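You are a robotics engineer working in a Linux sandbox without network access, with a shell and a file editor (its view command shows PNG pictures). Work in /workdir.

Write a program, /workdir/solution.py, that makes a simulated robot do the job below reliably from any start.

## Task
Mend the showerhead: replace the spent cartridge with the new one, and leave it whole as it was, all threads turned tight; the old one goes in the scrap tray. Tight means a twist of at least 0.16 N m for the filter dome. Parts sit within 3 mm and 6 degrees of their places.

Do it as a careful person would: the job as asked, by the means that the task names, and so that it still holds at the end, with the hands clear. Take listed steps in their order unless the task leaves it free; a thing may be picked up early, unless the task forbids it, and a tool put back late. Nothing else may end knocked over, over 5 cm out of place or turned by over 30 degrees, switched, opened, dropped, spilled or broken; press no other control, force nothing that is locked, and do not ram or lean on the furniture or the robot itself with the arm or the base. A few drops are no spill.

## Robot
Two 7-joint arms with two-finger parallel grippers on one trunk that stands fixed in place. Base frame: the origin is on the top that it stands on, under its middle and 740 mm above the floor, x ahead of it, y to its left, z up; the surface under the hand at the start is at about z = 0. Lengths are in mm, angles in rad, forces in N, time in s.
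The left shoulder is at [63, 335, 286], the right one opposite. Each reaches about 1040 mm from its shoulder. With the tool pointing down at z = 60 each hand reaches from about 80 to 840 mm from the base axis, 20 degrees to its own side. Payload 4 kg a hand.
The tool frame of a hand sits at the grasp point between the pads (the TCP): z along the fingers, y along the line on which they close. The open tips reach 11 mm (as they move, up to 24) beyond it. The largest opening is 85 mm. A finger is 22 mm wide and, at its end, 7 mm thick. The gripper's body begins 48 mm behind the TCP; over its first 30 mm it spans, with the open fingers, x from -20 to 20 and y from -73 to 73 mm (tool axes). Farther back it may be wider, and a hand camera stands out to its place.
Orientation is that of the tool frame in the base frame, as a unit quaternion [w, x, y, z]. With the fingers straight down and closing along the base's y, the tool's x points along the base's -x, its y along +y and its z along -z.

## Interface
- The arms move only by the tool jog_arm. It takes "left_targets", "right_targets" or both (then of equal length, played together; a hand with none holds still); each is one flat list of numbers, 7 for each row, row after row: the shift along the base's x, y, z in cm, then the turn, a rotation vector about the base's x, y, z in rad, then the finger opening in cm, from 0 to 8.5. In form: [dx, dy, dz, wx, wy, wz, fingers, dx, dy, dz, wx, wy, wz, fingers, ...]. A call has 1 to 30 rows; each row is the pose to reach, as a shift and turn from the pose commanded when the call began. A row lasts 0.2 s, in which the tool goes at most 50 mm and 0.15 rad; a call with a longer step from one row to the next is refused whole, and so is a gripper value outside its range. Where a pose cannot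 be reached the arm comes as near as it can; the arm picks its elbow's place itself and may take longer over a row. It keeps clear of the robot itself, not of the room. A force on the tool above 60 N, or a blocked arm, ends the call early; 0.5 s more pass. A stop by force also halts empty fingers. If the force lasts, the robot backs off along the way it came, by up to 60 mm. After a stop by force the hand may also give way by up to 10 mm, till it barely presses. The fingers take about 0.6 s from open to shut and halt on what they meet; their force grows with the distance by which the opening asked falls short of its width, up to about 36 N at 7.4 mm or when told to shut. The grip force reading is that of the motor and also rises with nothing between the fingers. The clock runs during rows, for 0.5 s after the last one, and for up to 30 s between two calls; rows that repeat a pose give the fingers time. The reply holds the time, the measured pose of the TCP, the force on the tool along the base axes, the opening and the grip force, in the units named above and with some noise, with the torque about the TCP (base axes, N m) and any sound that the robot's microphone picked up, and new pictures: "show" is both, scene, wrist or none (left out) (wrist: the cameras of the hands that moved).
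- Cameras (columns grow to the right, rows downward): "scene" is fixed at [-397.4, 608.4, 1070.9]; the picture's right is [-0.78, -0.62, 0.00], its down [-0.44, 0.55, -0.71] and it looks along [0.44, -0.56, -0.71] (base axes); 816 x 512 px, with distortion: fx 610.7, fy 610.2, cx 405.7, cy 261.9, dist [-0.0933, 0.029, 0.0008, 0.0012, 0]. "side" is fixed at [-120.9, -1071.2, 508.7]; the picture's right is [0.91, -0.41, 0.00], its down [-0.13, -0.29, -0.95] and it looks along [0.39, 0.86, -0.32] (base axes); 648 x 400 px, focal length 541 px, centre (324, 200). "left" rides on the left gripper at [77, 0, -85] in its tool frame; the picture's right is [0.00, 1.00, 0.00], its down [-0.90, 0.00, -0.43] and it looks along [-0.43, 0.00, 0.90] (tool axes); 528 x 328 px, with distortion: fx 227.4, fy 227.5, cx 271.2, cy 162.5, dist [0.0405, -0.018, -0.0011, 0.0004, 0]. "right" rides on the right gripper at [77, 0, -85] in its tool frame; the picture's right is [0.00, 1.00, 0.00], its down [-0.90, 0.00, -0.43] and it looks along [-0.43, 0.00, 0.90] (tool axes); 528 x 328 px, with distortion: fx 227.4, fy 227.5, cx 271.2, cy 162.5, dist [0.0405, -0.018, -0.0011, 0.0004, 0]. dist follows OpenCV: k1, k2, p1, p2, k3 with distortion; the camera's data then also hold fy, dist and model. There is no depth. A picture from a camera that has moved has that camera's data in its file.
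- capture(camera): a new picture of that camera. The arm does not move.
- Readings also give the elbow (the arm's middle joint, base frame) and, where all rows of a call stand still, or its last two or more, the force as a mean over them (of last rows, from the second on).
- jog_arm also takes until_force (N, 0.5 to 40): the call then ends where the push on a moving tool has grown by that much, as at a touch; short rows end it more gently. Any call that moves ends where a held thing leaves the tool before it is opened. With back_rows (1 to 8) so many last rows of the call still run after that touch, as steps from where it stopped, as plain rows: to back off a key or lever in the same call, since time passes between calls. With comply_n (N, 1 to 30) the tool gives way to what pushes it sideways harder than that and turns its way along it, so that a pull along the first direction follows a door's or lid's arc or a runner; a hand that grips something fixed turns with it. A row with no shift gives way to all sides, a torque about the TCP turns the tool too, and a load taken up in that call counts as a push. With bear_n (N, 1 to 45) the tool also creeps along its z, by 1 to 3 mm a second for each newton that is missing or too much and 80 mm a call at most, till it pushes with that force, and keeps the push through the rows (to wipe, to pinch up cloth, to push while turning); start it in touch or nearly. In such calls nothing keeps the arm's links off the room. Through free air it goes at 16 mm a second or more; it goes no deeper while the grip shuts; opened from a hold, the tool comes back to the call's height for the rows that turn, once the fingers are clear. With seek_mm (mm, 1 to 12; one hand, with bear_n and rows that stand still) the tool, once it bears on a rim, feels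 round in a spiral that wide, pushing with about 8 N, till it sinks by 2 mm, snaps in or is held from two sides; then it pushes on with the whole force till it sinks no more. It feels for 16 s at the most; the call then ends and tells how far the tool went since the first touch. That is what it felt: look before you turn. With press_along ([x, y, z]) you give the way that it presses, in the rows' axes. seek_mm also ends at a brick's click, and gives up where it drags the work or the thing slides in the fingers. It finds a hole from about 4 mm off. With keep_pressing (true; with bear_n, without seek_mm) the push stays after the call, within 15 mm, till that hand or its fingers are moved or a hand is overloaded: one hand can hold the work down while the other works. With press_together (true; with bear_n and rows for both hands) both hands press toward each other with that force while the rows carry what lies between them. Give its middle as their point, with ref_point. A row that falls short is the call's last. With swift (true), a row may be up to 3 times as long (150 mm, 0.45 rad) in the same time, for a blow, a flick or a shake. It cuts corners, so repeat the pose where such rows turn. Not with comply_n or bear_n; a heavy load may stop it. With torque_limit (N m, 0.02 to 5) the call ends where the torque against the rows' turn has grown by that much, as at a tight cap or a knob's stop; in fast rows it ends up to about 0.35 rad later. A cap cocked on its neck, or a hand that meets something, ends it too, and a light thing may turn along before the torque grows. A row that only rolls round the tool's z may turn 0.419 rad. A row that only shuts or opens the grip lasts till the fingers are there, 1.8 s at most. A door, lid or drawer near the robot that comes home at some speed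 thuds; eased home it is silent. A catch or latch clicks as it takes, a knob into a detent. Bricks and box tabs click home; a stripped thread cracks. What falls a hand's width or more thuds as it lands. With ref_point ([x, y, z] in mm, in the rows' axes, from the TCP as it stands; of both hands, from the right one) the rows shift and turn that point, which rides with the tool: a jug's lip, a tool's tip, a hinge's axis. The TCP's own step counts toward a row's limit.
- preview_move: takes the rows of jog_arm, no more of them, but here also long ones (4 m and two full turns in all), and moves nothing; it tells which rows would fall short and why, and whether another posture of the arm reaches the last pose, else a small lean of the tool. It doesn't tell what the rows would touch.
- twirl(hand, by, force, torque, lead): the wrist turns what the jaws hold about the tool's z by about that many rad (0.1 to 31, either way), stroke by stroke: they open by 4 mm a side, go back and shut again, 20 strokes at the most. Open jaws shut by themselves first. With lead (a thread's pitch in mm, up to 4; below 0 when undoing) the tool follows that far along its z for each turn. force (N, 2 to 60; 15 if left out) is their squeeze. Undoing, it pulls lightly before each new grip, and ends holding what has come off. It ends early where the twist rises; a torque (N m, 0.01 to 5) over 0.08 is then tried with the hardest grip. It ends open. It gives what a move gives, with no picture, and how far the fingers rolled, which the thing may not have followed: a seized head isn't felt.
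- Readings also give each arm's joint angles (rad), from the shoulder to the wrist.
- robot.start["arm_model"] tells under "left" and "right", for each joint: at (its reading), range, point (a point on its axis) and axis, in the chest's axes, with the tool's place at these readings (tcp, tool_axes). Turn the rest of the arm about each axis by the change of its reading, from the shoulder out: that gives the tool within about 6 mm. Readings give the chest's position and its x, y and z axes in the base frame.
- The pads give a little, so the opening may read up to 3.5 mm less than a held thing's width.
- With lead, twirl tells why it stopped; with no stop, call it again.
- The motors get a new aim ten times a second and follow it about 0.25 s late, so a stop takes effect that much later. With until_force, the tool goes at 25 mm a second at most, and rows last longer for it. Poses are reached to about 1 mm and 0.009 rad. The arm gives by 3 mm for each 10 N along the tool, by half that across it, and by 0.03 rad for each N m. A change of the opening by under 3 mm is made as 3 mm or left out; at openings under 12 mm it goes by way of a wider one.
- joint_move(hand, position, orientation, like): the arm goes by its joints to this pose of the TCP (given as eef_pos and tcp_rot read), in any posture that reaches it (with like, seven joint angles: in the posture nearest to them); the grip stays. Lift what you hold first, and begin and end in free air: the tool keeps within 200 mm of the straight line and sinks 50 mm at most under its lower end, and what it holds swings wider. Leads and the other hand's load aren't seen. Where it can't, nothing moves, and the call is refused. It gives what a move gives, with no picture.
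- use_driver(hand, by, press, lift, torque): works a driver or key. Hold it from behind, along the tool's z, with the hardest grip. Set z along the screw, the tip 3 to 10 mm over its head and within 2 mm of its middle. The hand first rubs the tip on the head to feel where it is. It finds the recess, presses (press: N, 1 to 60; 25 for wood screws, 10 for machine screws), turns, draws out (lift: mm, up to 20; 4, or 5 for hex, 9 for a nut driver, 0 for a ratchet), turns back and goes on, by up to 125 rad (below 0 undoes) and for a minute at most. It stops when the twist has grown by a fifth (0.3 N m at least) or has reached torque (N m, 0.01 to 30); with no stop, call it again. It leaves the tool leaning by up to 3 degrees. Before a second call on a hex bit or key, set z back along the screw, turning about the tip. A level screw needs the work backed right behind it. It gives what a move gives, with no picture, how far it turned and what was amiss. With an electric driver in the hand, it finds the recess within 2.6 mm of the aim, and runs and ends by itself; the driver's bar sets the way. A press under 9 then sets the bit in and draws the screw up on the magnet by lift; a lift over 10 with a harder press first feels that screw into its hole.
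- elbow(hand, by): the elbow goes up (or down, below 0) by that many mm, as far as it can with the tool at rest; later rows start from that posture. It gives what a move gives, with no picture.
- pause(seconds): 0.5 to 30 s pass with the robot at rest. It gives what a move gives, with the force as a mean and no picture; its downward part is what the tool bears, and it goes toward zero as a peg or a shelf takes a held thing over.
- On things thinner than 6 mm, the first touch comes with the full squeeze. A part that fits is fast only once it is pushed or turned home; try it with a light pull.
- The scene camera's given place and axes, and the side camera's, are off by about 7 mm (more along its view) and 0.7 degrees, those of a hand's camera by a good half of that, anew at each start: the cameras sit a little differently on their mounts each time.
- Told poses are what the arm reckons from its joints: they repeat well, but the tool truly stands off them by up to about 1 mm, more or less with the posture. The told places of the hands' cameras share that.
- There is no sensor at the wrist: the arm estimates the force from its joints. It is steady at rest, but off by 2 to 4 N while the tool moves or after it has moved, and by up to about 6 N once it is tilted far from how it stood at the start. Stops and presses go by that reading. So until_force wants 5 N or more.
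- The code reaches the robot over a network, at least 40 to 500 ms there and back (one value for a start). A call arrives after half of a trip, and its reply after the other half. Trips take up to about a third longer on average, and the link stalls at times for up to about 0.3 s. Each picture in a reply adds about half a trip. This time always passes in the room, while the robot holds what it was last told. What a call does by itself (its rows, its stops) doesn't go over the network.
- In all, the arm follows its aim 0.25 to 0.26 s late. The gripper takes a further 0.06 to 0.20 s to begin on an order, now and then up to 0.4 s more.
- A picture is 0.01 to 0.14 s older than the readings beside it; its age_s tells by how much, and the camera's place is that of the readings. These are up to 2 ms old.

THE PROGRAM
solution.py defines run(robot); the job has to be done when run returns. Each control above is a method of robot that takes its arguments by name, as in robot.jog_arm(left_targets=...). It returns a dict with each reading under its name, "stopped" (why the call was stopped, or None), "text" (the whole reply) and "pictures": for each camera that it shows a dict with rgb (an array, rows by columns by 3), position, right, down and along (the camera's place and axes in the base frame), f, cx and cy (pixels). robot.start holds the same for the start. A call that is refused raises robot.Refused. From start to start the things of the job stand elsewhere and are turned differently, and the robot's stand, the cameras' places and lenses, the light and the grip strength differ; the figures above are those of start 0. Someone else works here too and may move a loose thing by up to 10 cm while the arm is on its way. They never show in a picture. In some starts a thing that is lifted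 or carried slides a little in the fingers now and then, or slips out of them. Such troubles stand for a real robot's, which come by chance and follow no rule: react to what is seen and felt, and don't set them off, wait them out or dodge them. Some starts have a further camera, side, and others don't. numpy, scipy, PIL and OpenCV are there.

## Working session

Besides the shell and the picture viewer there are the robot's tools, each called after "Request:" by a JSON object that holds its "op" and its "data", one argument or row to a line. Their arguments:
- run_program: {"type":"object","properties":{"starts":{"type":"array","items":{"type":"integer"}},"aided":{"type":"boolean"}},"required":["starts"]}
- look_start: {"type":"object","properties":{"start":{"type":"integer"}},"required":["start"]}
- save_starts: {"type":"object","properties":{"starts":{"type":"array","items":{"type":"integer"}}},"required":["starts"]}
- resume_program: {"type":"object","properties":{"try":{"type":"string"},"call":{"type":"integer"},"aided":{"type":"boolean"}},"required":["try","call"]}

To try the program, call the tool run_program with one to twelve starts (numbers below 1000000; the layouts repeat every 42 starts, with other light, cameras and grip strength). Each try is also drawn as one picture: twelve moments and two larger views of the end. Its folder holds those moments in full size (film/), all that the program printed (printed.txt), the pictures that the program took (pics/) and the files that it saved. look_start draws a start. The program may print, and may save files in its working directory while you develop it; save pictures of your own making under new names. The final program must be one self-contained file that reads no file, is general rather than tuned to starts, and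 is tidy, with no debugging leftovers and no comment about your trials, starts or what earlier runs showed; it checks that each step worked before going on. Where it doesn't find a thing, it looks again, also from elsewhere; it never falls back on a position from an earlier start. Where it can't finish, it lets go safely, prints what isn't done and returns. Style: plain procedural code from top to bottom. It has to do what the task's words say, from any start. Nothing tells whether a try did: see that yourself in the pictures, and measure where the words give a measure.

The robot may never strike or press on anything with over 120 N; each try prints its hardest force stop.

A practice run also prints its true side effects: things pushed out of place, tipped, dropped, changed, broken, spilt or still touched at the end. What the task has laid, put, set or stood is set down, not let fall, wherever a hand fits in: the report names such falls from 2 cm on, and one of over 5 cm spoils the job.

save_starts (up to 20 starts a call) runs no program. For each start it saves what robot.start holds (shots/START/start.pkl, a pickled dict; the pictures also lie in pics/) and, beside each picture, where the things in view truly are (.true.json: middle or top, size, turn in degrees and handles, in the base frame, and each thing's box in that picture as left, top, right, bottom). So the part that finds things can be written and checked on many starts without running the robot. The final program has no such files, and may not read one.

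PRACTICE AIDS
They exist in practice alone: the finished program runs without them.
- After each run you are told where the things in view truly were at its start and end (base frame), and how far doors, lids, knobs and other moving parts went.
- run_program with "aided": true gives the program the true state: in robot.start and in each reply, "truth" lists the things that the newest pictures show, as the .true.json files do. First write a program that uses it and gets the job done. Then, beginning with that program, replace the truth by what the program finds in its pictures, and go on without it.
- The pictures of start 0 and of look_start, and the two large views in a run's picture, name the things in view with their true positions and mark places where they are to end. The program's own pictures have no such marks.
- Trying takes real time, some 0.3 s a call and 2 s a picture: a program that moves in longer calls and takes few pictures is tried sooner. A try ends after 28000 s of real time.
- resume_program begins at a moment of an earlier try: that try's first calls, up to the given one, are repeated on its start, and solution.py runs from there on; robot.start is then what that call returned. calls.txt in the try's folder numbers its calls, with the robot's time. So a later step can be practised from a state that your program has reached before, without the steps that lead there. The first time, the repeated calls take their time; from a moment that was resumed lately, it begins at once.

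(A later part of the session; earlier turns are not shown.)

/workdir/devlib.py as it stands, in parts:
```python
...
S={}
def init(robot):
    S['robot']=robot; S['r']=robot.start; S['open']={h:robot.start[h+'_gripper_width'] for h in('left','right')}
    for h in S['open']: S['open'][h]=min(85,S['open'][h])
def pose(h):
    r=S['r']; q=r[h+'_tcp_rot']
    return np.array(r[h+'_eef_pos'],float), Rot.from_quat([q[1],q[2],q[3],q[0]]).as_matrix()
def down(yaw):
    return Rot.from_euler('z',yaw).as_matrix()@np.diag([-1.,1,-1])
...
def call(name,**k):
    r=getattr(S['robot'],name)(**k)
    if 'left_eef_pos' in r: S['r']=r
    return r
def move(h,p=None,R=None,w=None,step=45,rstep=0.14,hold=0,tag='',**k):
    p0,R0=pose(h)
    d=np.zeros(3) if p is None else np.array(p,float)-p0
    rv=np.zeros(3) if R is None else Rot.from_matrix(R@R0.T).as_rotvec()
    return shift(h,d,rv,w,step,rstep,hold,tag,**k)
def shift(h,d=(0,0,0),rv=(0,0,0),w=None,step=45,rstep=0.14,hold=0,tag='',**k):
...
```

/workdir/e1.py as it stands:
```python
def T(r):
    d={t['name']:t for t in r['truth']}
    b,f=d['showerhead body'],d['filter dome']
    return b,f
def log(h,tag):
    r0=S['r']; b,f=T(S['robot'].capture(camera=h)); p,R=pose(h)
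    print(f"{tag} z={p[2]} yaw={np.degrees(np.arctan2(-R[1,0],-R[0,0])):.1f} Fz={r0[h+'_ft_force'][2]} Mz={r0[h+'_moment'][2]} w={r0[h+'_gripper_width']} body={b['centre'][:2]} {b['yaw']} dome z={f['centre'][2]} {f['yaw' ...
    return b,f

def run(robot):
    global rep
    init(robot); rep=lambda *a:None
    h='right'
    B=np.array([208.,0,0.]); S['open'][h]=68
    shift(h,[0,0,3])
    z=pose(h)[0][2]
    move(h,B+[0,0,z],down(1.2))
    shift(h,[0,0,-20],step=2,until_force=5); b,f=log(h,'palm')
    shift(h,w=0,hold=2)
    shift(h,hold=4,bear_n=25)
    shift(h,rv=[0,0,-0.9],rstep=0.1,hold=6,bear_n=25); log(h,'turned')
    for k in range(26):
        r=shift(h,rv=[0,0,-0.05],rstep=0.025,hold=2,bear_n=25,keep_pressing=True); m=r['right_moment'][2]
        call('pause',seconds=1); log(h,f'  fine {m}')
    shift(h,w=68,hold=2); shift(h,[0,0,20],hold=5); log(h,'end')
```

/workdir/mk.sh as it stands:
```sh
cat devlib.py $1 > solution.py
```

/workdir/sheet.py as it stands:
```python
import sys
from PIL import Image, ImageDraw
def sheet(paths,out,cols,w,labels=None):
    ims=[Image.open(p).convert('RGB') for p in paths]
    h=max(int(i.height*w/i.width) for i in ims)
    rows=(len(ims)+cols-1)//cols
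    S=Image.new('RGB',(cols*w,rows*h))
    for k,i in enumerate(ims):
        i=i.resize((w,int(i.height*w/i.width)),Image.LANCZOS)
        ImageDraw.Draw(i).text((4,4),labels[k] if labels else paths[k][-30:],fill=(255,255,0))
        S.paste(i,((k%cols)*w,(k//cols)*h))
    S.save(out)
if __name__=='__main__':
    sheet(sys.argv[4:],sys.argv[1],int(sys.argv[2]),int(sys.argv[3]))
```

```bash
cd /workdir
tail -1 runs/014_start10/calls.txt; python3 - <<'E'
s=open('e1.py').read()
s=s[:s.index('def run')]+'''
def stroke(h,B,y0,a,F,rs=0.05,**k):
    z=pose(h)[0][2]
    move(h,B+[0,0,z],down(y0))
    shift(h,[0,0,-20],step=2,until_force=5)
    shift(h,w=0,hold=2)
    shift(h,hold=4,bear_n=F); log(h,f'pressed {F}')
    r=shift(h,rv=[0,0,a],rstep=rs,bear_n=F,keep_pressing=True,**k); print(r['stopped'],r['right_moment']); call('pause',seconds=1); log(h,'turned')
    shift(h,w=68,hold=2); shift(h,[0,0,18]); return log(h,'off')
def run(robot):
    global rep
    init(robot); rep=lambda *a:None
    h='right'
    B=np.array([211.,2,0.]); S['open'][h]=68
    for F in (8,15,25,35):
        b,f=stroke(h,B,0,0.3,F); B[:2]=b['centre'][:2]
        if (f['yaw']-b['yaw'])%360>40: break
    stroke(h,B,0,0.6,15)
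    b,f=stroke(h,B,0.7,-1.4,15,torque_limit=0.3); B[:2]=b['centre'][:2]
    b,f=stroke(h,B,0.7,-0.5,15,rs=0.02,torque_limit=0.3); B[:2]=b['centre'][:2]
    for F in (3,6,10,15,25):
        b,f=stroke(h,B,0,0.3,F); B[:2]=b['centre'][:2]
        if (f['yaw']-b['yaw'])%360>40: break
'''
open('e1.py','w').write(s)
E
sh mk.sh e1.py
```

```text
275 581.1 s capture
```

Request:
{"op": "resume_program", "data": {
  "try": "014_start10",
  "call": 274,
  "aided": true
}}

```text
start 10: the program ran to its end; ended at 678 s after 66 calls; force stops 0; side effects: none; picture: runs/015_start10/film.png
truly, at the start (base frame, mm): showerhead body middle [203.0, -1.0, 31.0], turned -88.0 degrees; new cartridge middle [177.0, -162.0, 33.0], turned -9.0 degrees; filter dome middle [203.0, -1.0, 94.0], turned -88.0 degrees; shower scrap top [261.0, 158.0, 4.0], turned -98.0 degrees; leaflet middle [486.0, -64.0, 133.0], turned -82.0 degrees; scrap tray middle [261.0, 158.0, 15.0], turned -98.0 degrees
truly, at the end (base frame, mm): showerhead body middle [210.0, 2.0, 31.0], turned -110.0 degrees; new cartridge middle [177.0, -162.0, 33.0], turned -9.0 degrees; filter dome middle [210.0, 2.0, 94.0], turned -59.0 degrees; shower scrap top [261.0, 158.0, 4.0], turned -98.0 degrees; scrap tray middle [261.0, 158.0, 15.0], turned -98.0 degrees; leaflet middle [486.0, -64.0, 133.0], turned -82.0 degrees
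pressed 8 z=87.2 yaw=-0.0 Fz=6.4 Mz=0.02 w=55.6 body=[211.0, 2.0] -127.0 dome z=94.0 -95.0 rel=32.0
None [-0.15, 0.16, -0.09]
turned z=87.2 yaw=16.8 Fz=8.8 Mz=-0.05 w=55.6 body=[211.0, 2.0] -127.0 dome z=94.0 -79.0 rel=48.0
off z=102.8 yaw=17.1 Fz=0.4 Mz=0.03 w=68.0 body=[211.0, 2.0] -127.0 dome z=94.0 -79.0 rel=48.0
pressed 15 z=86.9 yaw=-0.2 Fz=14.6 Mz=0.07 w=54.9 body=[211.0, 2.0] -127.0 dome z=94.0 -79.0 rel=48.0
None [-0.14, 0.11, -0.09]
turned z=87.1 yaw=34.1 Fz=14.0 Mz=-0.06 w=54.9 body=[211.0, 2.0] -127.0 dome z=94.0 -45.0 rel=82.0
off z=100.2 yaw=34.1 Fz=-0.2 Mz=0.02 w=68.4 body=[211.0, 2.0] -127.0 dome z=94.0 -44.0 rel=83.0
pressed 15 z=87.2 yaw=40.5 Fz=16.2 Mz=-0.08 w=55.6 body=[211.0, 2.0] -126.0 dome z=94.0 -44.0 rel=82.0
stopped in row 17 (right hand): the torque grew by the amount asked; the commanded pose is now the measured one [0.11, 0.28, -0.06]
turned z=86.9 yaw=-2.4 Fz=0.6 Mz=-0.03 w=55.6 body=[210.0, 2.0] -125.0 dome z=94.0 -87.0 rel=38.0
off z=105.0 yaw=-2.4 Fz=-0.2 Mz=-0.06 w=68.0 body=[210.0, 2.0] -125.0 dome z=94.0 -87.0 rel=38.0
pressed 15 z=87.0 yaw=40.3 Fz=17.1 Mz=0.04 w=55.6 body=[210.0, 2.0] -125.0 dome z=94.0 -87.0 rel=38.0
stopped in row 8 (right hand): the torque grew by the amount asked; the commanded pose is now the measured one [0.01, 0.11, -0.03]
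turned z=86.9 yaw=34.4 Fz=1.7 Mz=-0.05 w=55.6 body=[210.0, 2.0] -125.0 dome z=94.0 -93.0 rel=32.0
off z=105.8 yaw=34.4 Fz=-1.2 Mz=0.0 w=68.0 body=[210.0, 2.0] -125.0 dome z=94.0 -93.0 rel=32.0
pressed 3 z=87.0 yaw=0.3 Fz=2.0 Mz=0.04 w=56.0 body=[210.0, 2.0] -125.0 dome z=94.0 -93.0 rel=32.0
None [-0.13, 0.09, -0.32]
turned z=86.9 yaw=17.1 Fz=3.7 Mz=-0.29 w=56.0 body=[210.0, 2.0] -110.0 dome z=94.0 -76.0 rel=34.0
off z=104.6 yaw=17.2 Fz=0.1 Mz=-0.1 w=68.4 body=[210.0, 2.0] -110.0 dome z=94.0 -76.0 rel=34.0
pressed 6 z=87.0 yaw=0.3 Fz=6.3 Mz=-0.09 w=54.3 body=[210.0, 2.0] -110.0 dome z=94.0 -76.0 rel=34.0
None [-0.08, 0.28, -0.14]
turned z=87.1 yaw=17.1 Fz=7.1 Mz=-0.11 w=54.3 body=[210.0, 2.0] -110.0 dome z=94.0 -59.0 rel=51.0
off z=104.0 yaw=17.1 Fz=-1.0 Mz=-0.02 w=68.0 body=[210.0, 2.0] -110.0 dome z=94.0 -59.0 rel=51.0
```

```bash
cd /workdir; cat runs/015_start10/printed.txt | grep -v "^off" | cut -c1-130 | head -18
```

```text
pressed 8 z=87.2 yaw=-0.0 Fz=6.4 Mz=0.02 w=55.6 body=[211.0, 2.0] -127.0 dome z=94.0 -95.0 rel=32.0
None [-0.15, 0.16, -0.09]
turned z=87.2 yaw=16.8 Fz=8.8 Mz=-0.05 w=55.6 body=[211.0, 2.0] -127.0 dome z=94.0 -79.0 rel=48.0
pressed 15 z=86.9 yaw=-0.2 Fz=14.6 Mz=0.07 w=54.9 body=[211.0, 2.0] -127.0 dome z=94.0 -79.0 rel=48.0
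None [-0.14, 0.11, -0.09]
turned z=87.1 yaw=34.1 Fz=14.0 Mz=-0.06 w=54.9 body=[211.0, 2.0] -127.0 dome z=94.0 -45.0 rel=82.0
pressed 15 z=87.2 yaw=40.5 Fz=16.2 Mz=-0.08 w=55.6 body=[211.0, 2.0] -126.0 dome z=94.0 -44.0 rel=82.0
stopped in row 17 (right hand): the torque grew by the amount asked; the commanded pose is now the measured one [0.11, 0.28, -0.06
turned z=86.9 yaw=-2.4 Fz=0.6 Mz=-0.03 w=55.6 body=[210.0, 2.0] -125.0 dome z=94.0 -87.0 rel=38.0
pressed 15 z=87.0 yaw=40.3 Fz=17.1 Mz=0.04 w=55.6 body=[210.0, 2.0] -125.0 dome z=94.0 -87.0 rel=38.0
stopped in row 8 (right hand): the torque grew by the amount asked; the commanded pose is now the measured one [0.01, 0.11, -0.03]
turned z=86.9 yaw=34.4 Fz=1.7 Mz=-0.05 w=55.6 body=[210.0, 2.0] -125.0 dome z=94.0 -93.0 rel=32.0
pressed 3 z=87.0 yaw=0.3 Fz=2.0 Mz=0.04 w=56.0 body=[210.0, 2.0] -125.0 dome z=94.0 -93.0 rel=32.0
None [-0.13, 0.09, -0.32]
turned z=86.9 yaw=17.1 Fz=3.7 Mz=-0.29 w=56.0 body=[210.0, 2.0] -110.0 dome z=94.0 -76.0 rel=34.0
pressed 6 z=87.0 yaw=0.3 Fz=6.3 Mz=-0.09 w=54.3 body=[210.0, 2.0] -110.0 dome z=94.0 -76.0 rel=34.0
None [-0.08, 0.28, -0.14]
turned z=87.1 yaw=17.1 Fz=7.1 Mz=-0.11 w=54.3 body=[210.0, 2.0] -110.0 dome z=94.0 -59.0 rel=51.0
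```

```bash
cd /workdir
cat > e1.py <<'E'
BASE={'left':np.array([60,330.]),'right':np.array([60,-330.])}
def find(n):
    for t in S['r'].get('truth',[]):
        if t['name']==n: return t
def look(n):
    for c in ('scene','side','left','right'):
        r=S['robot'].capture(camera=c)
        for t in r['truth']:
            if t['name']==n: return t
def run(robot):
    global rep
    init(robot); rep=lambda *a:None
    n='new cartridge'
    N=np.array(find(n)['centre'])*[1,1,0]
    h=min(BASE,key=lambda h:abs(np.hypot(*(N[:2]-BASE[h]))-430))
    o='left' if h=='right' else 'right'
    s=1 if o=='left' else -1
    for a in (o,h): move(a,[pose(a)[0][0],pose(a)[0][1],350])
    move(o,[380,s*560,380])
    az=np.arctan2(*(N[:2]-BASE[h])[::-1])
    yaw=np.sign(S['r'][h+'_joint angles'][6])*(1 if h=='left' else -1)*1.2
    R=down(yaw*0.6)
    move(h,N+[0,0,330],R)
    for rnd in range(5):
        move(h,N+[0,0,150],R,w=70)
        t=look(n); N=np.array(t['centre'])*[1,1,0]
        if t['tilt']>20: print('lying',t); break
        move(h,N+[0,0,150],R); move(h,N+[0,0,58],R,step=20); shift(h,w=0,hold=2); S['robot'].capture(camera=h)
        last=None
        for z in (75,110,150,170,120,170,90):
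            r=move(h,N+[0,0,z],R,step=15); t=find(n)
            if t is None: t=look(n)
            d=np.array(t['centre'])-pose(h)[0]
            if last is None or np.abs(d-last).max()>1.4 or r['stopped']: print(rnd,r['time_s'],z,d,t['tilt'],r[h+'_gripper_width'],r[h+'_grip_force'],r['stopped']); last=d
            if r[h+'_gripper_width']<30 or r['stopped']: call('pause',seconds=2); print('lost',look(n)); S['robot'].capture(camera=h); break
        else:
            shift(h,[0,0,-40],step=3,until_force=5)
        shift(h,w=70,hold=2); shift(h,[0,0,150-pose(h)[0][2]])
E
sh mk.sh e1.py
```

```text
(no output)
```

Request:
{"op": "run_program", "data": {
  "starts": [3,8,15,17,20,21,23,24,28,36,37,39],
  "aided": true
}}

```text
start 3: the program ran to its end; ended at 74 s after 64 calls; force stops 0; side effects: none; picture: runs/016_start3/film.png
truly, at the start (base frame, mm): showerhead body middle [120.0, -129.0, 31.0], turned 31.0 degrees; new cartridge middle [152.0, 112.0, 33.0], turned 158.0 degrees; filter dome middle [120.0, -129.0, 94.0], turned 31.0 degrees; shower scrap top [264.0, -329.0, 4.0], turned 132.0 degrees; scrap tray middle [264.0, -329.0, 15.0], turned 132.0 degrees
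truly, at the end (base frame, mm): showerhead body middle [120.0, -129.0, 31.0], turned 31.0 degrees; new cartridge middle [152.0, 112.0, 33.0], turned 158.0 degrees; filter dome middle [120.0, -129.0, 94.0], turned 31.0 degrees; shower scrap top [264.0, -329.0, 4.0], turned 132.0 degrees
t by 43.0 mm and 0.0 rad)
   >> right hand out of reach, approached as far as the arm can: row 1 (row 1: the arm would meet the robot's body; short by 19.0 mm and 0.0 rad)
   >> right hand out of reach, approached as far as the arm can: row 1 (row 1: the arm would meet the robot's body; short by 14.0 mm and 0.0 rad)
2 42.3 75 [  -6.    14.  -286.5] 0 0.0 31.2 None
lost {'name': 'new cartridge', 'centre': [152.0, 112.0, 33.0], 'size': [41.0, 41.0, 66.0], 'yaw': 158.0, 'tilt': 0, 'foot_top_z': [0.0, 66.0]}
   >> right hand out of reach, approached as far as the arm can: row 1 (row 1: the arm would meet the robot's body; short by 42.0 mm and 0.0 rad)
   >> right hand out of reach, approached as far as the arm can: row 1 (row 1: the arm would meet the robot's body; short by 42.0 mm and 0.0 rad)
   >> right hand out of reach, approached as far as the arm can: row 1 (row 1: the arm would meet the robot's body; short by 42.0 mm and 0.0 rad)
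   >> right hand out of reach, approached as far as the arm can: row 1 (row 1: the arm would meet the robot's body; short by 19.0 mm and 0.0 rad)
   >> right hand out of reach, approached as far as the arm can: row 1 (row 1: the arm would meet the robot's body; short by 14.0 mm and 0.0 rad)
3 55.0 75 [  -6.    14.  -286.4] 0 0.0 30.0 None
lost {'name': 'new cartridge', 'centre': [152.0, 112.0, 33.0], 'size': [41.0, 41.0, 66.0], 'yaw': 158.0, 'tilt': 0, 'foot_top_z': [0.0, 66.0]}
   >> right hand out of reach, approached as far as the arm can: row 1 (row 1: the arm would meet the robot's body; short by 42.0 mm and 0.0 rad)
   >> right hand out of reach, approached as far as the arm can: row 1 (row 1: the arm would meet the robot's body; short by 42.0 mm and 0.0 rad)
   >> right hand out of reach, approached as far as the arm can: row 1 (row 1: the arm would meet the robot's body; short by 42.0 mm and 0.0 rad)
   >> right hand out of reach, approached as far as the arm can: row 1 (row 1: the arm would meet the robot's body; short by 19.0 mm and 0.0 rad)
   >> right hand out of reach, approached as far as the arm can: row 1 (row 1: the arm would meet the robot's body; short by 14.0 mm and 0.0 rad)
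4 67.9 75 [  -6.    14.  -286.2] 0 0.0 33.1 None
lost {'name': 'new cartridge', 'centre': [152.0, 112.0, 33.0], 'size': [41.0, 41.0, 66.0], 'yaw': 158.0, 'tilt': 0, 'foot_top_z': [0.0, 66.0]}
   >> right hand out of reach, approached as far as the arm can: row 1 (row 1: the arm would meet the robot's body; short by 42.0 mm and 0.0 rad)

start 8: the program ran to its end; ended at 100 s after 82 calls; force stops 0; side effects: none; picture: runs/016_start8/film.png
truly, at the start (base frame, mm): showerhead body middle [181.0, -29.0, 31.0], turned -53.0 degrees; new cartridge middle [236.0, -170.0, 33.0], turned -43.0 degrees; filter dome middle [181.0, -29.0, 94.0], turned -53.0 degrees; shower scrap top [251.0, 153.0, 4.0], turned -89.0 degrees; leaflet middle [481.0, -128.0, 133.0], turned -72.0 degrees; scrap tray middle [251.0, 153.0, 15.0], turned -89.0 degrees
truly, at the end (base frame, mm): showerhead body middle [181.0, -29.0, 31.0], turned -53.0 degrees; new cartridge middle [252.0, -189.0, 33.0], turned -29.0 degrees; filter dome middle [181.0, -29.0, 94.0], turned -53.0 degrees; shower scrap top [251.0, 153.0, 4.0], turned -89.0 degrees; leaflet middle [481.0, -128.0, 133.0], turned -72.0 degrees; scrap tray middle [251.0, 153.0, 15.0], turned -89.0 degrees
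0 13.8 75 [  0.2   0.9 -24.7] 0 40.9 23.7 None
1 33.6 75 [ -0.1   0.1 -25.2] 1 40.9 23.5 None
2 53.0 75 [ -0.6   0.9 -25.5] 0 40.9 23.2 None
3 72.5 75 [  0.    0.5 -24.2] 1 40.3 23.7 None
3 74.8 150 [  18.   -18.3 -116.8] 0 0.0 19.4 stopped in row 3 (left hand): the held thing left the tool; the commanded pose is now the measured one
lost {'name': 'new cartridge', 'centre': [252.0, -189.0, 33.0], 'size': [41.0, 41.0, 66.0], 'yaw': -29.0, 'tilt': 0, 'foot_top_z': [0.0, 66.0]}
4 86.0 75 [  0.    0.  -24.8] 0 40.9 23.8 None

start 15: the program ran to its end; ended at 158 s after 84 calls; force stops 0; side effects: none; picture: runs/016_start15/film.png
truly, at the start (base frame, mm): showerhead body middle [231.0, 40.0, 31.0], turned -52.0 degrees; new cartridge middle [57.0, -84.0, 33.0], turned -120.0 degrees; filter dome middle [231.0, 40.0, 94.0], turned -52.0 degrees; shower scrap top [217.0, 227.0, 4.0], turned -75.0 degrees; leaflet middle [496.0, 18.0, 133.0], turned -95.0 degrees; scrap tray middle [217.0, 227.0, 15.0], turned -75.0 degrees
truly, at the end (base frame, mm): showerhead body middle [231.0, 40.0, 31.0], turned -52.0 degrees; new cartridge middle [57.0, -84.0, 33.0], turned -128.0 degrees; filter dome middle [231.0, 40.0, 94.0], turned -52.0 degrees; scrap tray middle [217.0, 227.0, 15.0], turned -75.0 degrees; leaflet middle [496.0, 18.0, 133.0], turned -95.0 degrees
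0 28.3 75 [ -0.8   0.9 -25.7] 0 40.5 25.0 None
0 37.7 170 [  0.1   0.9 -30.2] 0 40.5 24.2 None
0 40.2 90 [ -0.7   1.2 -32.4] 0 40.0 24.7 None
   >> left hand out of reach, approached as far as the arm can: row 5 (row 5: the arm would meet the robot's body; short by 5.0 mm and 0.0 rad)
1 56.2 75 [ -1.1   0.5 -29.8] 1 40.0 25.5 None
2 85.5 75 [ -0.4   0.4 -42. ] 0 40.0 25.6 None
3 111.6 75 [  0.3   0.  -24.7] 0 40.0 26.1 None
4 139.2 75 [ -0.2  -0.3 -24.5] 0 40.0 26.5 None

start 17: the program ran to its end; ended at 124 s after 84 calls; force stops 0; side effects: none; picture: runs/016_start17/film.png
truly, at the start (base frame, mm): showerhead body middle [103.0, -148.0, 31.0], turned -146.0 degrees; new cartridge middle [248.0, -148.0, 33.0], turned 66.0 degrees; filter dome middle [103.0, -148.0, 94.0], turned -146.0 degrees; shower scrap top [231.0, 33.0, 4.0], turned -70.0 degrees; leaflet middle [446.0, -16.0, 133.0], turned -91.0 degrees; scrap tray middle [231.0, 33.0, 15.0], turned -70.0 degrees
truly, at the end (base frame, mm): showerhead body middle [103.0, -148.0, 31.0], turned -146.0 degrees; new cartridge middle [248.0, -149.0, 33.0], turned 75.0 degrees; filter dome middle [103.0, -148.0, 94.0], turned -146.0 degrees; shower scrap top [231.0, 33.0, 4.0], turned -70.0 degrees; scrap tray middle [231.0, 33.0, 15.0], turned -70.0 degrees; leaflet middle [446.0, -16.0, 133.0], turned -91.0 degrees
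ad pan, tilt: [-0.309, 1.173]
   >> head pan, tilt: [-0.309, 1.173]
   >> head pan, tilt: [-0.309, 1.173]
   >> head pan, tilt: [-0.309, 1.173]
   >> head pan, tilt: [-0.309, 1.173]
1 38.1 75 [ -0.4   0.4 -25. ] 0 41.0 26.8 None
   >> head pan, tilt: [-0.309, 1.173]
   >> head pan, tilt: [-0.309, 1.173]
   >> head pan, tilt: [-0.309, 1.173]
   >> head pan, tilt: [-0.309, 1.173]
   >> head pan, tilt: [-0.309, 1.173]
   >> head pan, tilt: [-0.309, 1.173]
   >> head pan, tilt: [-0.309, 1.173]
   >> head pan, tilt: [-0.309, 1.173]
   >> head pan, tilt: [-0.309, 1.173]
   >> head pan, tilt: [-0.309, 1.173]
   >> head pan, tilt: [-0.309, 1.173]
   >> head pan, tilt: [-0.309, 1.173]
   >> head pan, tilt: [-0.309, 1.173]
   >> head pan, tilt: [-0.309, 1.173]
2 62.4 75 [  0.1  -0.3 -24.9] 0 41.0 26.7 None
   >> head pan, tilt: [-0.309, 1.173]
   >> head pan, tilt: [-0.309, 1.173]
   >> head pan, tilt: [-0.309, 1.173]
   >> head pan, tilt: [-0.309, 1.173]
   >> head pan, tilt: [-0.309, 1.173]
   >> head pan, tilt: [-0.309, 1.173]
   >> head pan, tilt: [-0.309, 1.173]
   >> head pan, tilt: [-0.309, 1.173]
   >> head pan, tilt: [-0.309, 1.173]
   >> head pan, tilt: [-0.309, 1.173]
   >> head pan, tilt: [-0.309, 1.173]
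   >> head pan, tilt: [-0.309, 1.173]
   >> head pan, tilt: [-0.309, 1.173]
   >> head pan, tilt: [-0.309, 1.173]
3 86.8 75 [  0.4   0.2 -25.5] 0 41.0 27.0 None
   >> head pan, tilt: [-0.309, 1.173]
   >> head pan, tilt: [-0.309, 1.173]
   >> head pan, tilt: [-0.309, 1.173]
   >> head pan, tilt: [-0.309, 1.173]
   >> heard: thud
3 92.5 120 [  0.4  -0.4 -87. ] 0 0.4 2.7 stopped in row 4 (left hand): the held thing left the tool; the commanded pose is now the measured one
lost {'name': 'new cartridge', 'centre': [248.0, -149.0, 33.0], 'size': [41.0, 41.0, 66.0], 'yaw': 75.0, 'tilt': 0, 'foot_top_z': [0.0, 66.0]}
   >> head pan, tilt: [-0.309, 1.173]
   >> head pan, tilt: [-0.309, 1.173]
   >> head pan, tilt: [-0.309, 1.173]
   >> head pan, tilt: [-0.309, 1.173]
   >> head pan, tilt: [-0.309, 1.173]
   >> head pan, tilt: [-0.309, 1.173]
   >> head pan, tilt: [-0.309, 1.173]
4 107.3 75 [  0.   -0.2 -25.2] 0 40.6 26.8 None
   >> head pan, tilt: [-0.309, 1.173]
   >> head pan, tilt: [-0.309, 1.173]
   >> head pan, tilt: [-0.309, 1.173]
   >> head pan, tilt: [-0.309, 1.173]
   >> head pan, tilt: [-0.309, 1.173]
   >> head pan, tilt: [-0.309, 1.173]
   >> head pan, tilt: [-0.309, 1.173]
   >> head pan, tilt: [-0.309, 1.173]
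   >> head pan, tilt: [-0.309, 1.173]

start 20: the program ran to its end; ended at 139 s after 84 calls; force stops 0; side effects: none; picture: runs/016_start20/film.png
truly, at the start (base frame, mm): showerhead body middle [224.0, -44.0, 31.0], turned -127.0 degrees; new cartridge middle [235.0, -164.0, 33.0], turned -158.0 degrees; filter dome middle [224.0, -44.0, 94.0], turned -127.0 degrees; shower scrap top [110.0, 175.0, 4.0], turned -84.0 degrees; leaflet middle [430.0, -135.0, 133.0], turned -92.0 degrees; scrap tray middle [110.0, 175.0, 15.0], turned -84.0 degrees
truly, at the end (base frame, mm): showerhead body middle [224.0, -44.0, 31.0], turned -127.0 degrees; new cartridge middle [238.0, -167.0, 33.0], turned -156.0 degrees; filter dome middle [224.0, -44.0, 94.0], turned -127.0 degrees; shower scrap top [110.0, 175.0, 4.0], turned -84.0 degrees; leaflet middle [430.0, -135.0, 133.0], turned -92.0 degrees; scrap tray middle [110.0, 175.0, 15.0], turned -84.0 degrees
0 17.8 75 [  0.2   0.4 -24.9] 1 40.8 22.5 None
1 43.1 75 [  0.3  -0.1 -25.6] 1 40.8 22.4 None
2 69.0 75 [ -0.2  -0.6 -25.7] 0 40.8 22.4 None
3 96.7 75 [  0.5  -0.1 -25.5] 0 40.8 23.1 None
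4 122.0 75 [  0.4  -0.2 -25.1] 0 40.8 22.4 None

start 21: the program ran to its end; ended at 107 s after 84 calls; force stops 0; side effects: none; picture: runs/016_start21/film.png
truly, at the start (base frame, mm): showerhead body middle [220.0, -243.0, 31.0], turned -63.0 degrees; new cartridge middle [99.0, -44.0, 33.0], turned -116.0 degrees; filter dome middle [220.0, -243.0, 94.0], turned -63.0 degrees; shower scrap top [210.0, 161.0, 4.0], turned -118.0 degrees; leaflet middle [458.0, 4.0, 133.0], turned -78.0 degrees
truly, at the end (base frame, mm): showerhead body middle [220.0, -243.0, 31.0], turned -63.0 degrees; new cartridge middle [101.0, -44.0, 33.0], turned -125.0 degrees; filter dome middle [220.0, -243.0, 94.0], turned -63.0 degrees; shower scrap top [210.0, 161.0, 4.0], turned -118.0 degrees; scrap tray middle [210.0, 161.0, 15.0], turned -118.0 degrees; leaflet middle [458.0, 4.0, 133.0], turned -78.0 degrees
0 13.3 75 [  1.1   0.6 -24.5] 0 40.8 42.8 None
1 33.3 75 [  1.   -0.2 -25.5] 0 40.8 42.8 None
2 53.7 75 [  0.8  -0.5 -24.7] 0 40.8 43.1 None
3 74.0 75 [ -0.2  -0.3 -24.7] 0 40.8 42.6 None
4 94.1 75 [ -0.6  -0.8 -42.4] 0 40.4 35.4 None

start 23: the program ran to its end; ended at 86 s after 68 calls; force stops 0; side effects: none; picture: runs/016_start23/film.png
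truly, at the start (base frame, mm): showerhead body middle [31.0, 171.0, 31.0], turned -114.0 degrees; new cartridge middle [107.0, -29.0, 33.0], turned 151.0 degrees; filter dome middle [31.0, 171.0, 94.0], turned -114.0 degrees; shower scrap top [183.0, 133.0, 4.0], turned -83.0 degrees; leaflet middle [430.0, 150.0, 133.0], turned -82.0 degrees; scrap tray middle [183.0, 133.0, 15.0], turned -83.0 degrees
truly, at the end (base frame, mm): showerhead body middle [31.0, 171.0, 31.0], turned -114.0 degrees; new cartridge middle [105.0, -33.0, 33.0], turned 149.0 degrees; filter dome middle [31.0, 171.0, 94.0], turned -114.0 degrees; shower scrap top [183.0, 133.0, 4.0], turned -83.0 degrees; scrap tray middle [183.0, 133.0, 15.0], turned -83.0 degrees; leaflet middle [430.0, 150.0, 133.0], turned -82.0 degrees
   >> left hand out of reach, approached as far as the arm can: row 4 (row 4: the arm would meet the robot's body; short by 18.0 mm and 0.0 rad)
0 20.7 75 [ -0.4   0.  -56.7] 0 0.0 23.6 None
lost {'name': 'new cartridge', 'centre': [107.0, -29.0, 33.0], 'size': [41.0, 41.0, 66.0], 'yaw': 151.0, 'tilt': 0, 'foot_top_z': [0.0, 66.0]}
   >> left hand out of reach, approached as far as the arm can: row 4 (row 4: the arm would meet the robot's body; short by 8.0 mm and 0.0 rad)
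1 33.8 75 [  0.    0.  -50.4] 0 17.6 33.6 None
lost {'name': 'new cartridge', 'centre': [107.0, -29.0, 33.0], 'size': [41.0, 41.0, 66.0], 'yaw': 151.0, 'tilt': 0, 'foot_top_z': [0.0, 66.0]}
   >> left hand out of reach, approached as far as the arm can: row 4 (row 4: the arm would meet the robot's body; short by 8.0 mm and 0.0 rad)
2 47.1 75 [  0.   -0.5 -51.3] 0 17.6 33.6 None
lost {'name': 'new cartridge', 'centre': [107.0, -30.0, 33.0], 'size': [41.0, 41.0, 66.0], 'yaw': 150.0, 'tilt': 0, 'foot_top_z': [0.0, 66.0]}
3 59.6 75 [ -0.1   0.2 -25.7] 0 40.0 33.4 None
3 68.5 90 [ -0.6  -0.3 -27.5] 0 40.0 33.4 None
   >> left hand out of reach, approached as far as the arm can: row 5 (row 5: the arm would meet the robot's body; short by 19.0 mm and 0.0 rad)
4 80.4 75 [ -3.9  -3.5 -45.6] 3 29.1 33.8 None
lost {'name': 'new cartridge', 'centre': [104.0, -34.0, 34.0], 'size': [41.0, 41.0, 66.0], 'yaw': 150.0, 'tilt': 3, 'foot_top_z': [0.0, 68.0]}

start 24: the program ran to its end; ended at 117 s after 84 calls; force stops 0; side effects: none; picture: runs/016_start24/film.png
truly, at the start (base frame, mm): showerhead body middle [97.0, -172.0, 31.0], turned -69.0 degrees; new cartridge middle [245.0, -1.0, 33.0], turned 71.0 degrees; filter dome middle [97.0, -172.0, 94.0], turned -69.0 degrees; shower scrap top [74.0, 183.0, 4.0], turned -87.0 degrees; leaflet middle [440.0, -37.0, 133.0], turned -99.0 degrees
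truly, at the end (base frame, mm): showerhead body middle [97.0, -172.0, 31.0], turned -69.0 degrees; new cartridge middle [246.0, 0.0, 33.0], turned 74.0 degrees; filter dome middle [97.0, -172.0, 94.0], turned -69.0 degrees; shower scrap top [74.0, 183.0, 4.0], turned -87.0 degrees; leaflet middle [440.0, -37.0, 133.0], turned -99.0 degrees; scrap tray middle [74.0, 183.0, 15.0], turned -87.0 degrees
0 13.2 75 [  0.4   0.1 -25.1] 1 40.3 28.5 None
1 36.1 75 [ -0.4   0.7 -25.6] 1 40.3 29.2 None
2 56.9 75 [  0.7   0.1 -25.5] 1 40.3 29.3 None
3 79.1 75 [ -0.1  -0.2 -24.6] 0 40.3 28.8 None
4 101.8 75 [ -0.5  -0.2 -25.3] 1 40.3 29.0 None

start 28: the program ran to its end; ended at 117 s after 81 calls; force stops 0; side effects: none; picture: runs/016_start28/film.png
truly, at the start (base frame, mm): showerhead body middle [211.0, -147.0, 31.0], turned -139.0 degrees; new cartridge middle [213.0, -23.0, 33.0], turned -160.0 degrees; filter dome middle [211.0, -147.0, 94.0], turned -139.0 degrees; shower scrap top [93.0, 158.0, 4.0], turned -96.0 degrees; leaflet middle [451.0, 8.0, 133.0], turned -87.0 degrees
truly, at the end (base frame, mm): showerhead body middle [211.0, -147.0, 31.0], turned -139.0 degrees; new cartridge middle [169.0, 9.0, 21.0], turned -127.0 degrees; filter dome middle [211.0, -147.0, 94.0], turned -139.0 degrees; shower scrap top [93.0, 158.0, 4.0], turned -96.0 degrees; leaflet middle [451.0, 8.0, 133.0], turned -87.0 degrees; scrap tray middle [93.0, 158.0, 15.0], turned -96.0 degrees
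0 14.4 75 [  0.1   0.4 -24.4] 0 40.8 38.9 None
1 37.8 75 [  0.6   0.6 -25. ] 0 40.8 38.7 None
2 61.2 75 [ -0.2  -0.6 -24.5] 1 40.8 38.5 None
3 84.6 75 [ -0.2  -0.6 -24.7] 0 40.3 38.2 None
4 108.2 75 [  0.3  -0.2 -24.8] 0 40.3 38.4 None
4 109.8 110 [-45.6  34.2 -89.3] 90 0.0 31.2 stopped in row 3 (left hand): the held thing left the tool; the commanded pose is now the measured one
lost {'name': 'new cartridge', 'centre': [169.0, 9.0, 21.0], 'size': [41.0, 41.0, 66.0], 'yaw': -127.0, 'tilt': 90, 'foot_top_z': [-6.0, 47.0]}

start 36: the program ran to its end; ended at 102 s after 83 calls; force stops 0; side effects: none; picture: runs/016_start36/film.png
truly, at the start (base frame, mm): showerhead body middle [174.0, -145.0, 31.0], turned -47.0 degrees; new cartridge middle [231.0, 5.0, 33.0], turned -165.0 degrees; filter dome middle [174.0, -145.0, 94.0], turned -47.0 degrees; shower scrap top [188.0, 141.0, 4.0], turned -85.0 degrees; leaflet middle [457.0, -19.0, 133.0], turned -89.0 degrees
truly, at the end (base frame, mm): showerhead body middle [174.0, -145.0, 31.0], turned -47.0 degrees; new cartridge middle [233.0, 5.0, 33.0], turned -150.0 degrees; filter dome middle [174.0, -145.0, 94.0], turned -47.0 degrees; shower scrap top [188.0, 141.0, 4.0], turned -85.0 degrees; scrap tray middle [188.0, 141.0, 15.0], turned -85.0 degrees; leaflet middle [457.0, -19.0, 133.0], turned -89.0 degrees
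0 18.5 75 [  0.1   1.  -24.6] 0 40.6 23.5 None
1 38.0 75 [ -0.1   0.6 -25.2] 0 40.6 24.0 None
1 39.2 110 [ -3.5  -8.6 -77. ] 0 20.5 2.6 stopped in row 3 (right hand): the held thing left the tool; the commanded pose is now the measured one
lost {'name': 'new cartridge', 'centre': [228.0, -3.0, 33.0], 'size': [41.0, 41.0, 66.0], 'yaw': -148.0, 'tilt': 0, 'foot_top_z': [0.0, 66.0]}
2 50.3 75 [ -0.9   0.3 -25.6] 0 40.3 23.8 None
3 69.5 75 [ -0.8   0.6 -24.7] 1 40.3 24.0 None
3 77.2 90 [  4.6   4.7 -63.4] 0 0.0 2.8 stopped in row 6 (right hand): the held thing left the tool; the commanded pose is now the measured one
lost {'name': 'new cartridge', 'centre': [233.0, 3.0, 33.0], 'size': [41.0, 41.0, 66.0], 'yaw': -150.0, 'tilt': 0, 'foot_top_z': [0.0, 66.0]}
4 88.4 75 [  0.2   0.2 -25.5] 0 40.0 23.5 None

start 37: the program ran to its end; ended at 119 s after 82 calls; force stops 0; side effects: none; picture: runs/016_start37/film.png
truly, at the start (base frame, mm): showerhead body middle [201.0, -182.0, 31.0], turned -148.0 degrees; new cartridge middle [210.0, -52.0, 33.0], turned -150.0 degrees; filter dome middle [201.0, -182.0, 94.0], turned -148.0 degrees; shower scrap top [110.0, 167.0, 4.0], turned -89.0 degrees; leaflet middle [399.0, -1.0, 133.0], turned -92.0 degrees
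truly, at the end (base frame, mm): showerhead body middle [201.0, -182.0, 31.0], turned -148.0 degrees; new cartridge middle [195.0, -43.0, 33.0], turned -150.0 degrees; filter dome middle [201.0, -182.0, 94.0], turned -148.0 degrees; shower scrap top [110.0, 167.0, 4.0], turned -89.0 degrees; leaflet middle [399.0, -1.0, 133.0], turned -92.0 degrees; scrap tray middle [110.0, 167.0, 15.0], turned -89.0 degrees
0 15.6 75 [ -0.5   0.7 -24.1] 0 40.0 20.5 None
   >> heard: thud
0 18.6 150 [ -14.4    7.5 -116.8] 0 21.6 2.0 stopped in row 3 (left hand): the held thing left the tool; the commanded pose is now the measured one
lost {'name': 'new cartridge', 'centre': [196.0, -45.0, 33.0], 'size': [41.0, 41.0, 66.0], 'yaw': -150.0, 'tilt': 0, 'foot_top_z': [0.0, 66.0]}
1 32.7 75 [ -0.4   0.7 -25.3] 0 40.0 20.7 None
2 56.4 75 [ -0.1   0.6 -25. ] 0 40.3 20.7 None
3 79.7 75 [ -0.2   0.3 -25.2] 0 40.0 21.0 None
4 103.0 75 [ -0.6  -0.4 -24.8] 0 40.3 21.1 None

start 39: the program ran to its end; ended at 104 s after 84 calls; force stops 0; side effects: none; picture: runs/016_start39/film.png
truly, at the start (base frame, mm): showerhead body middle [289.0, 190.0, 31.0], turned -118.0 degrees; new cartridge middle [174.0, 136.0, 33.0], turned 137.0 degrees; filter dome middle [289.0, 190.0, 94.0], turned -118.0 degrees; shower scrap top [372.0, 458.0, 4.0], turned -170.0 degrees; leaflet middle [482.0, 76.0, 133.0], turned -134.0 degrees; scrap tray middle [372.0, 458.0, 15.0], turned -170.0 degrees
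truly, at the end (base frame, mm): showerhead body middle [289.0, 190.0, 31.0], turned -118.0 degrees; new cartridge middle [170.0, 138.0, 33.0], turned 137.0 degrees; filter dome middle [289.0, 190.0, 94.0], turned -118.0 degrees; shower scrap top [372.0, 458.0, 4.0], turned -170.0 degrees; leaflet middle [482.0, 76.0, 133.0], turned -134.0 degrees; scrap tray middle [372.0, 458.0, 15.0], turned -170.0 degrees
0 11.7 75 [ -0.7  -0.5 -24.3] 0 40.8 25.0 None
1 31.4 75 [ -0.4  -0.9 -25.7] 0 40.8 25.6 None
2 51.2 75 [ -0.4  -0.6 -25.2] 1 40.8 25.4 None
3 70.7 75 [ -0.5   0.5 -24.3] 0 40.8 25.6 None
4 90.0 75 [ -1.4  -0.1 -25. ] 0 40.8 25.5 None
```

```bash
cd /workdir
head -5 runs/016_start3/printed.txt | cut -c1-200; ls runs/016_start3/film; python3 sheet.py v/a.png 3 600 runs/016_start3/film/*0[48].* runs/016_start23/film/*0[34].* runs/016_start15/film/*0[34].*
```

```text
   >> right hand out of reach, approached as far as the arm can: row 14 (row 14: the arm would meet the robot's body; short by 16.0 mm and 0.017 rad)
   >> right hand out of reach, approached as far as the arm can: row 1 (row 1: the arm would meet the robot's body; short by 35.0 mm and 0.0 rad)
   >> right hand out of reach, approached as far as the arm can: row 1 (row 1: the arm would meet the robot's body; short by 45.0 mm and 0.0 rad)
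   >> right hand out of reach, approached as far as the arm can: row 1 (row 1: the arm would meet the robot's body; short by 10.0 mm and 0.0 rad)
   >> right hand out of reach, approached as far as the arm can: row 1 (row 1: the arm would meet the robot's body; short by 14.0 mm and 0.0 rad)
00_0s.png
01_12s.png
02_12s.png
03_20s.png
04_30s.png
05_33s.png
06_42s.png
07_45s.png
08_55s.png
09_63s.png
10_68s.png
11_74s.pngTraceback (most recent call last):
  File "/workdir/sheet.py", line 14, in <module>
    sheet(sys.argv[4:],sys.argv[1],int(sys.argv[2]),int(sys.argv[3]))
    ~~~~~^^^^^^^^^^^^^^^^^^^^^^^^^^^^^^^^^^^^^^^^^^^^^^^^^^^^^^^^^^^^
  File "/workdir/sheet.py", line 4, in sheet
    ims=[Image.open(p).convert('RGB') for p in paths]
         ~~~~~~~~~~^^^
    fp = builtins.open(filename, "rb")
FileNotFoundError: [Errno 2] No such file or directory: 'runs/016_start3/film/*0[48].*'
```

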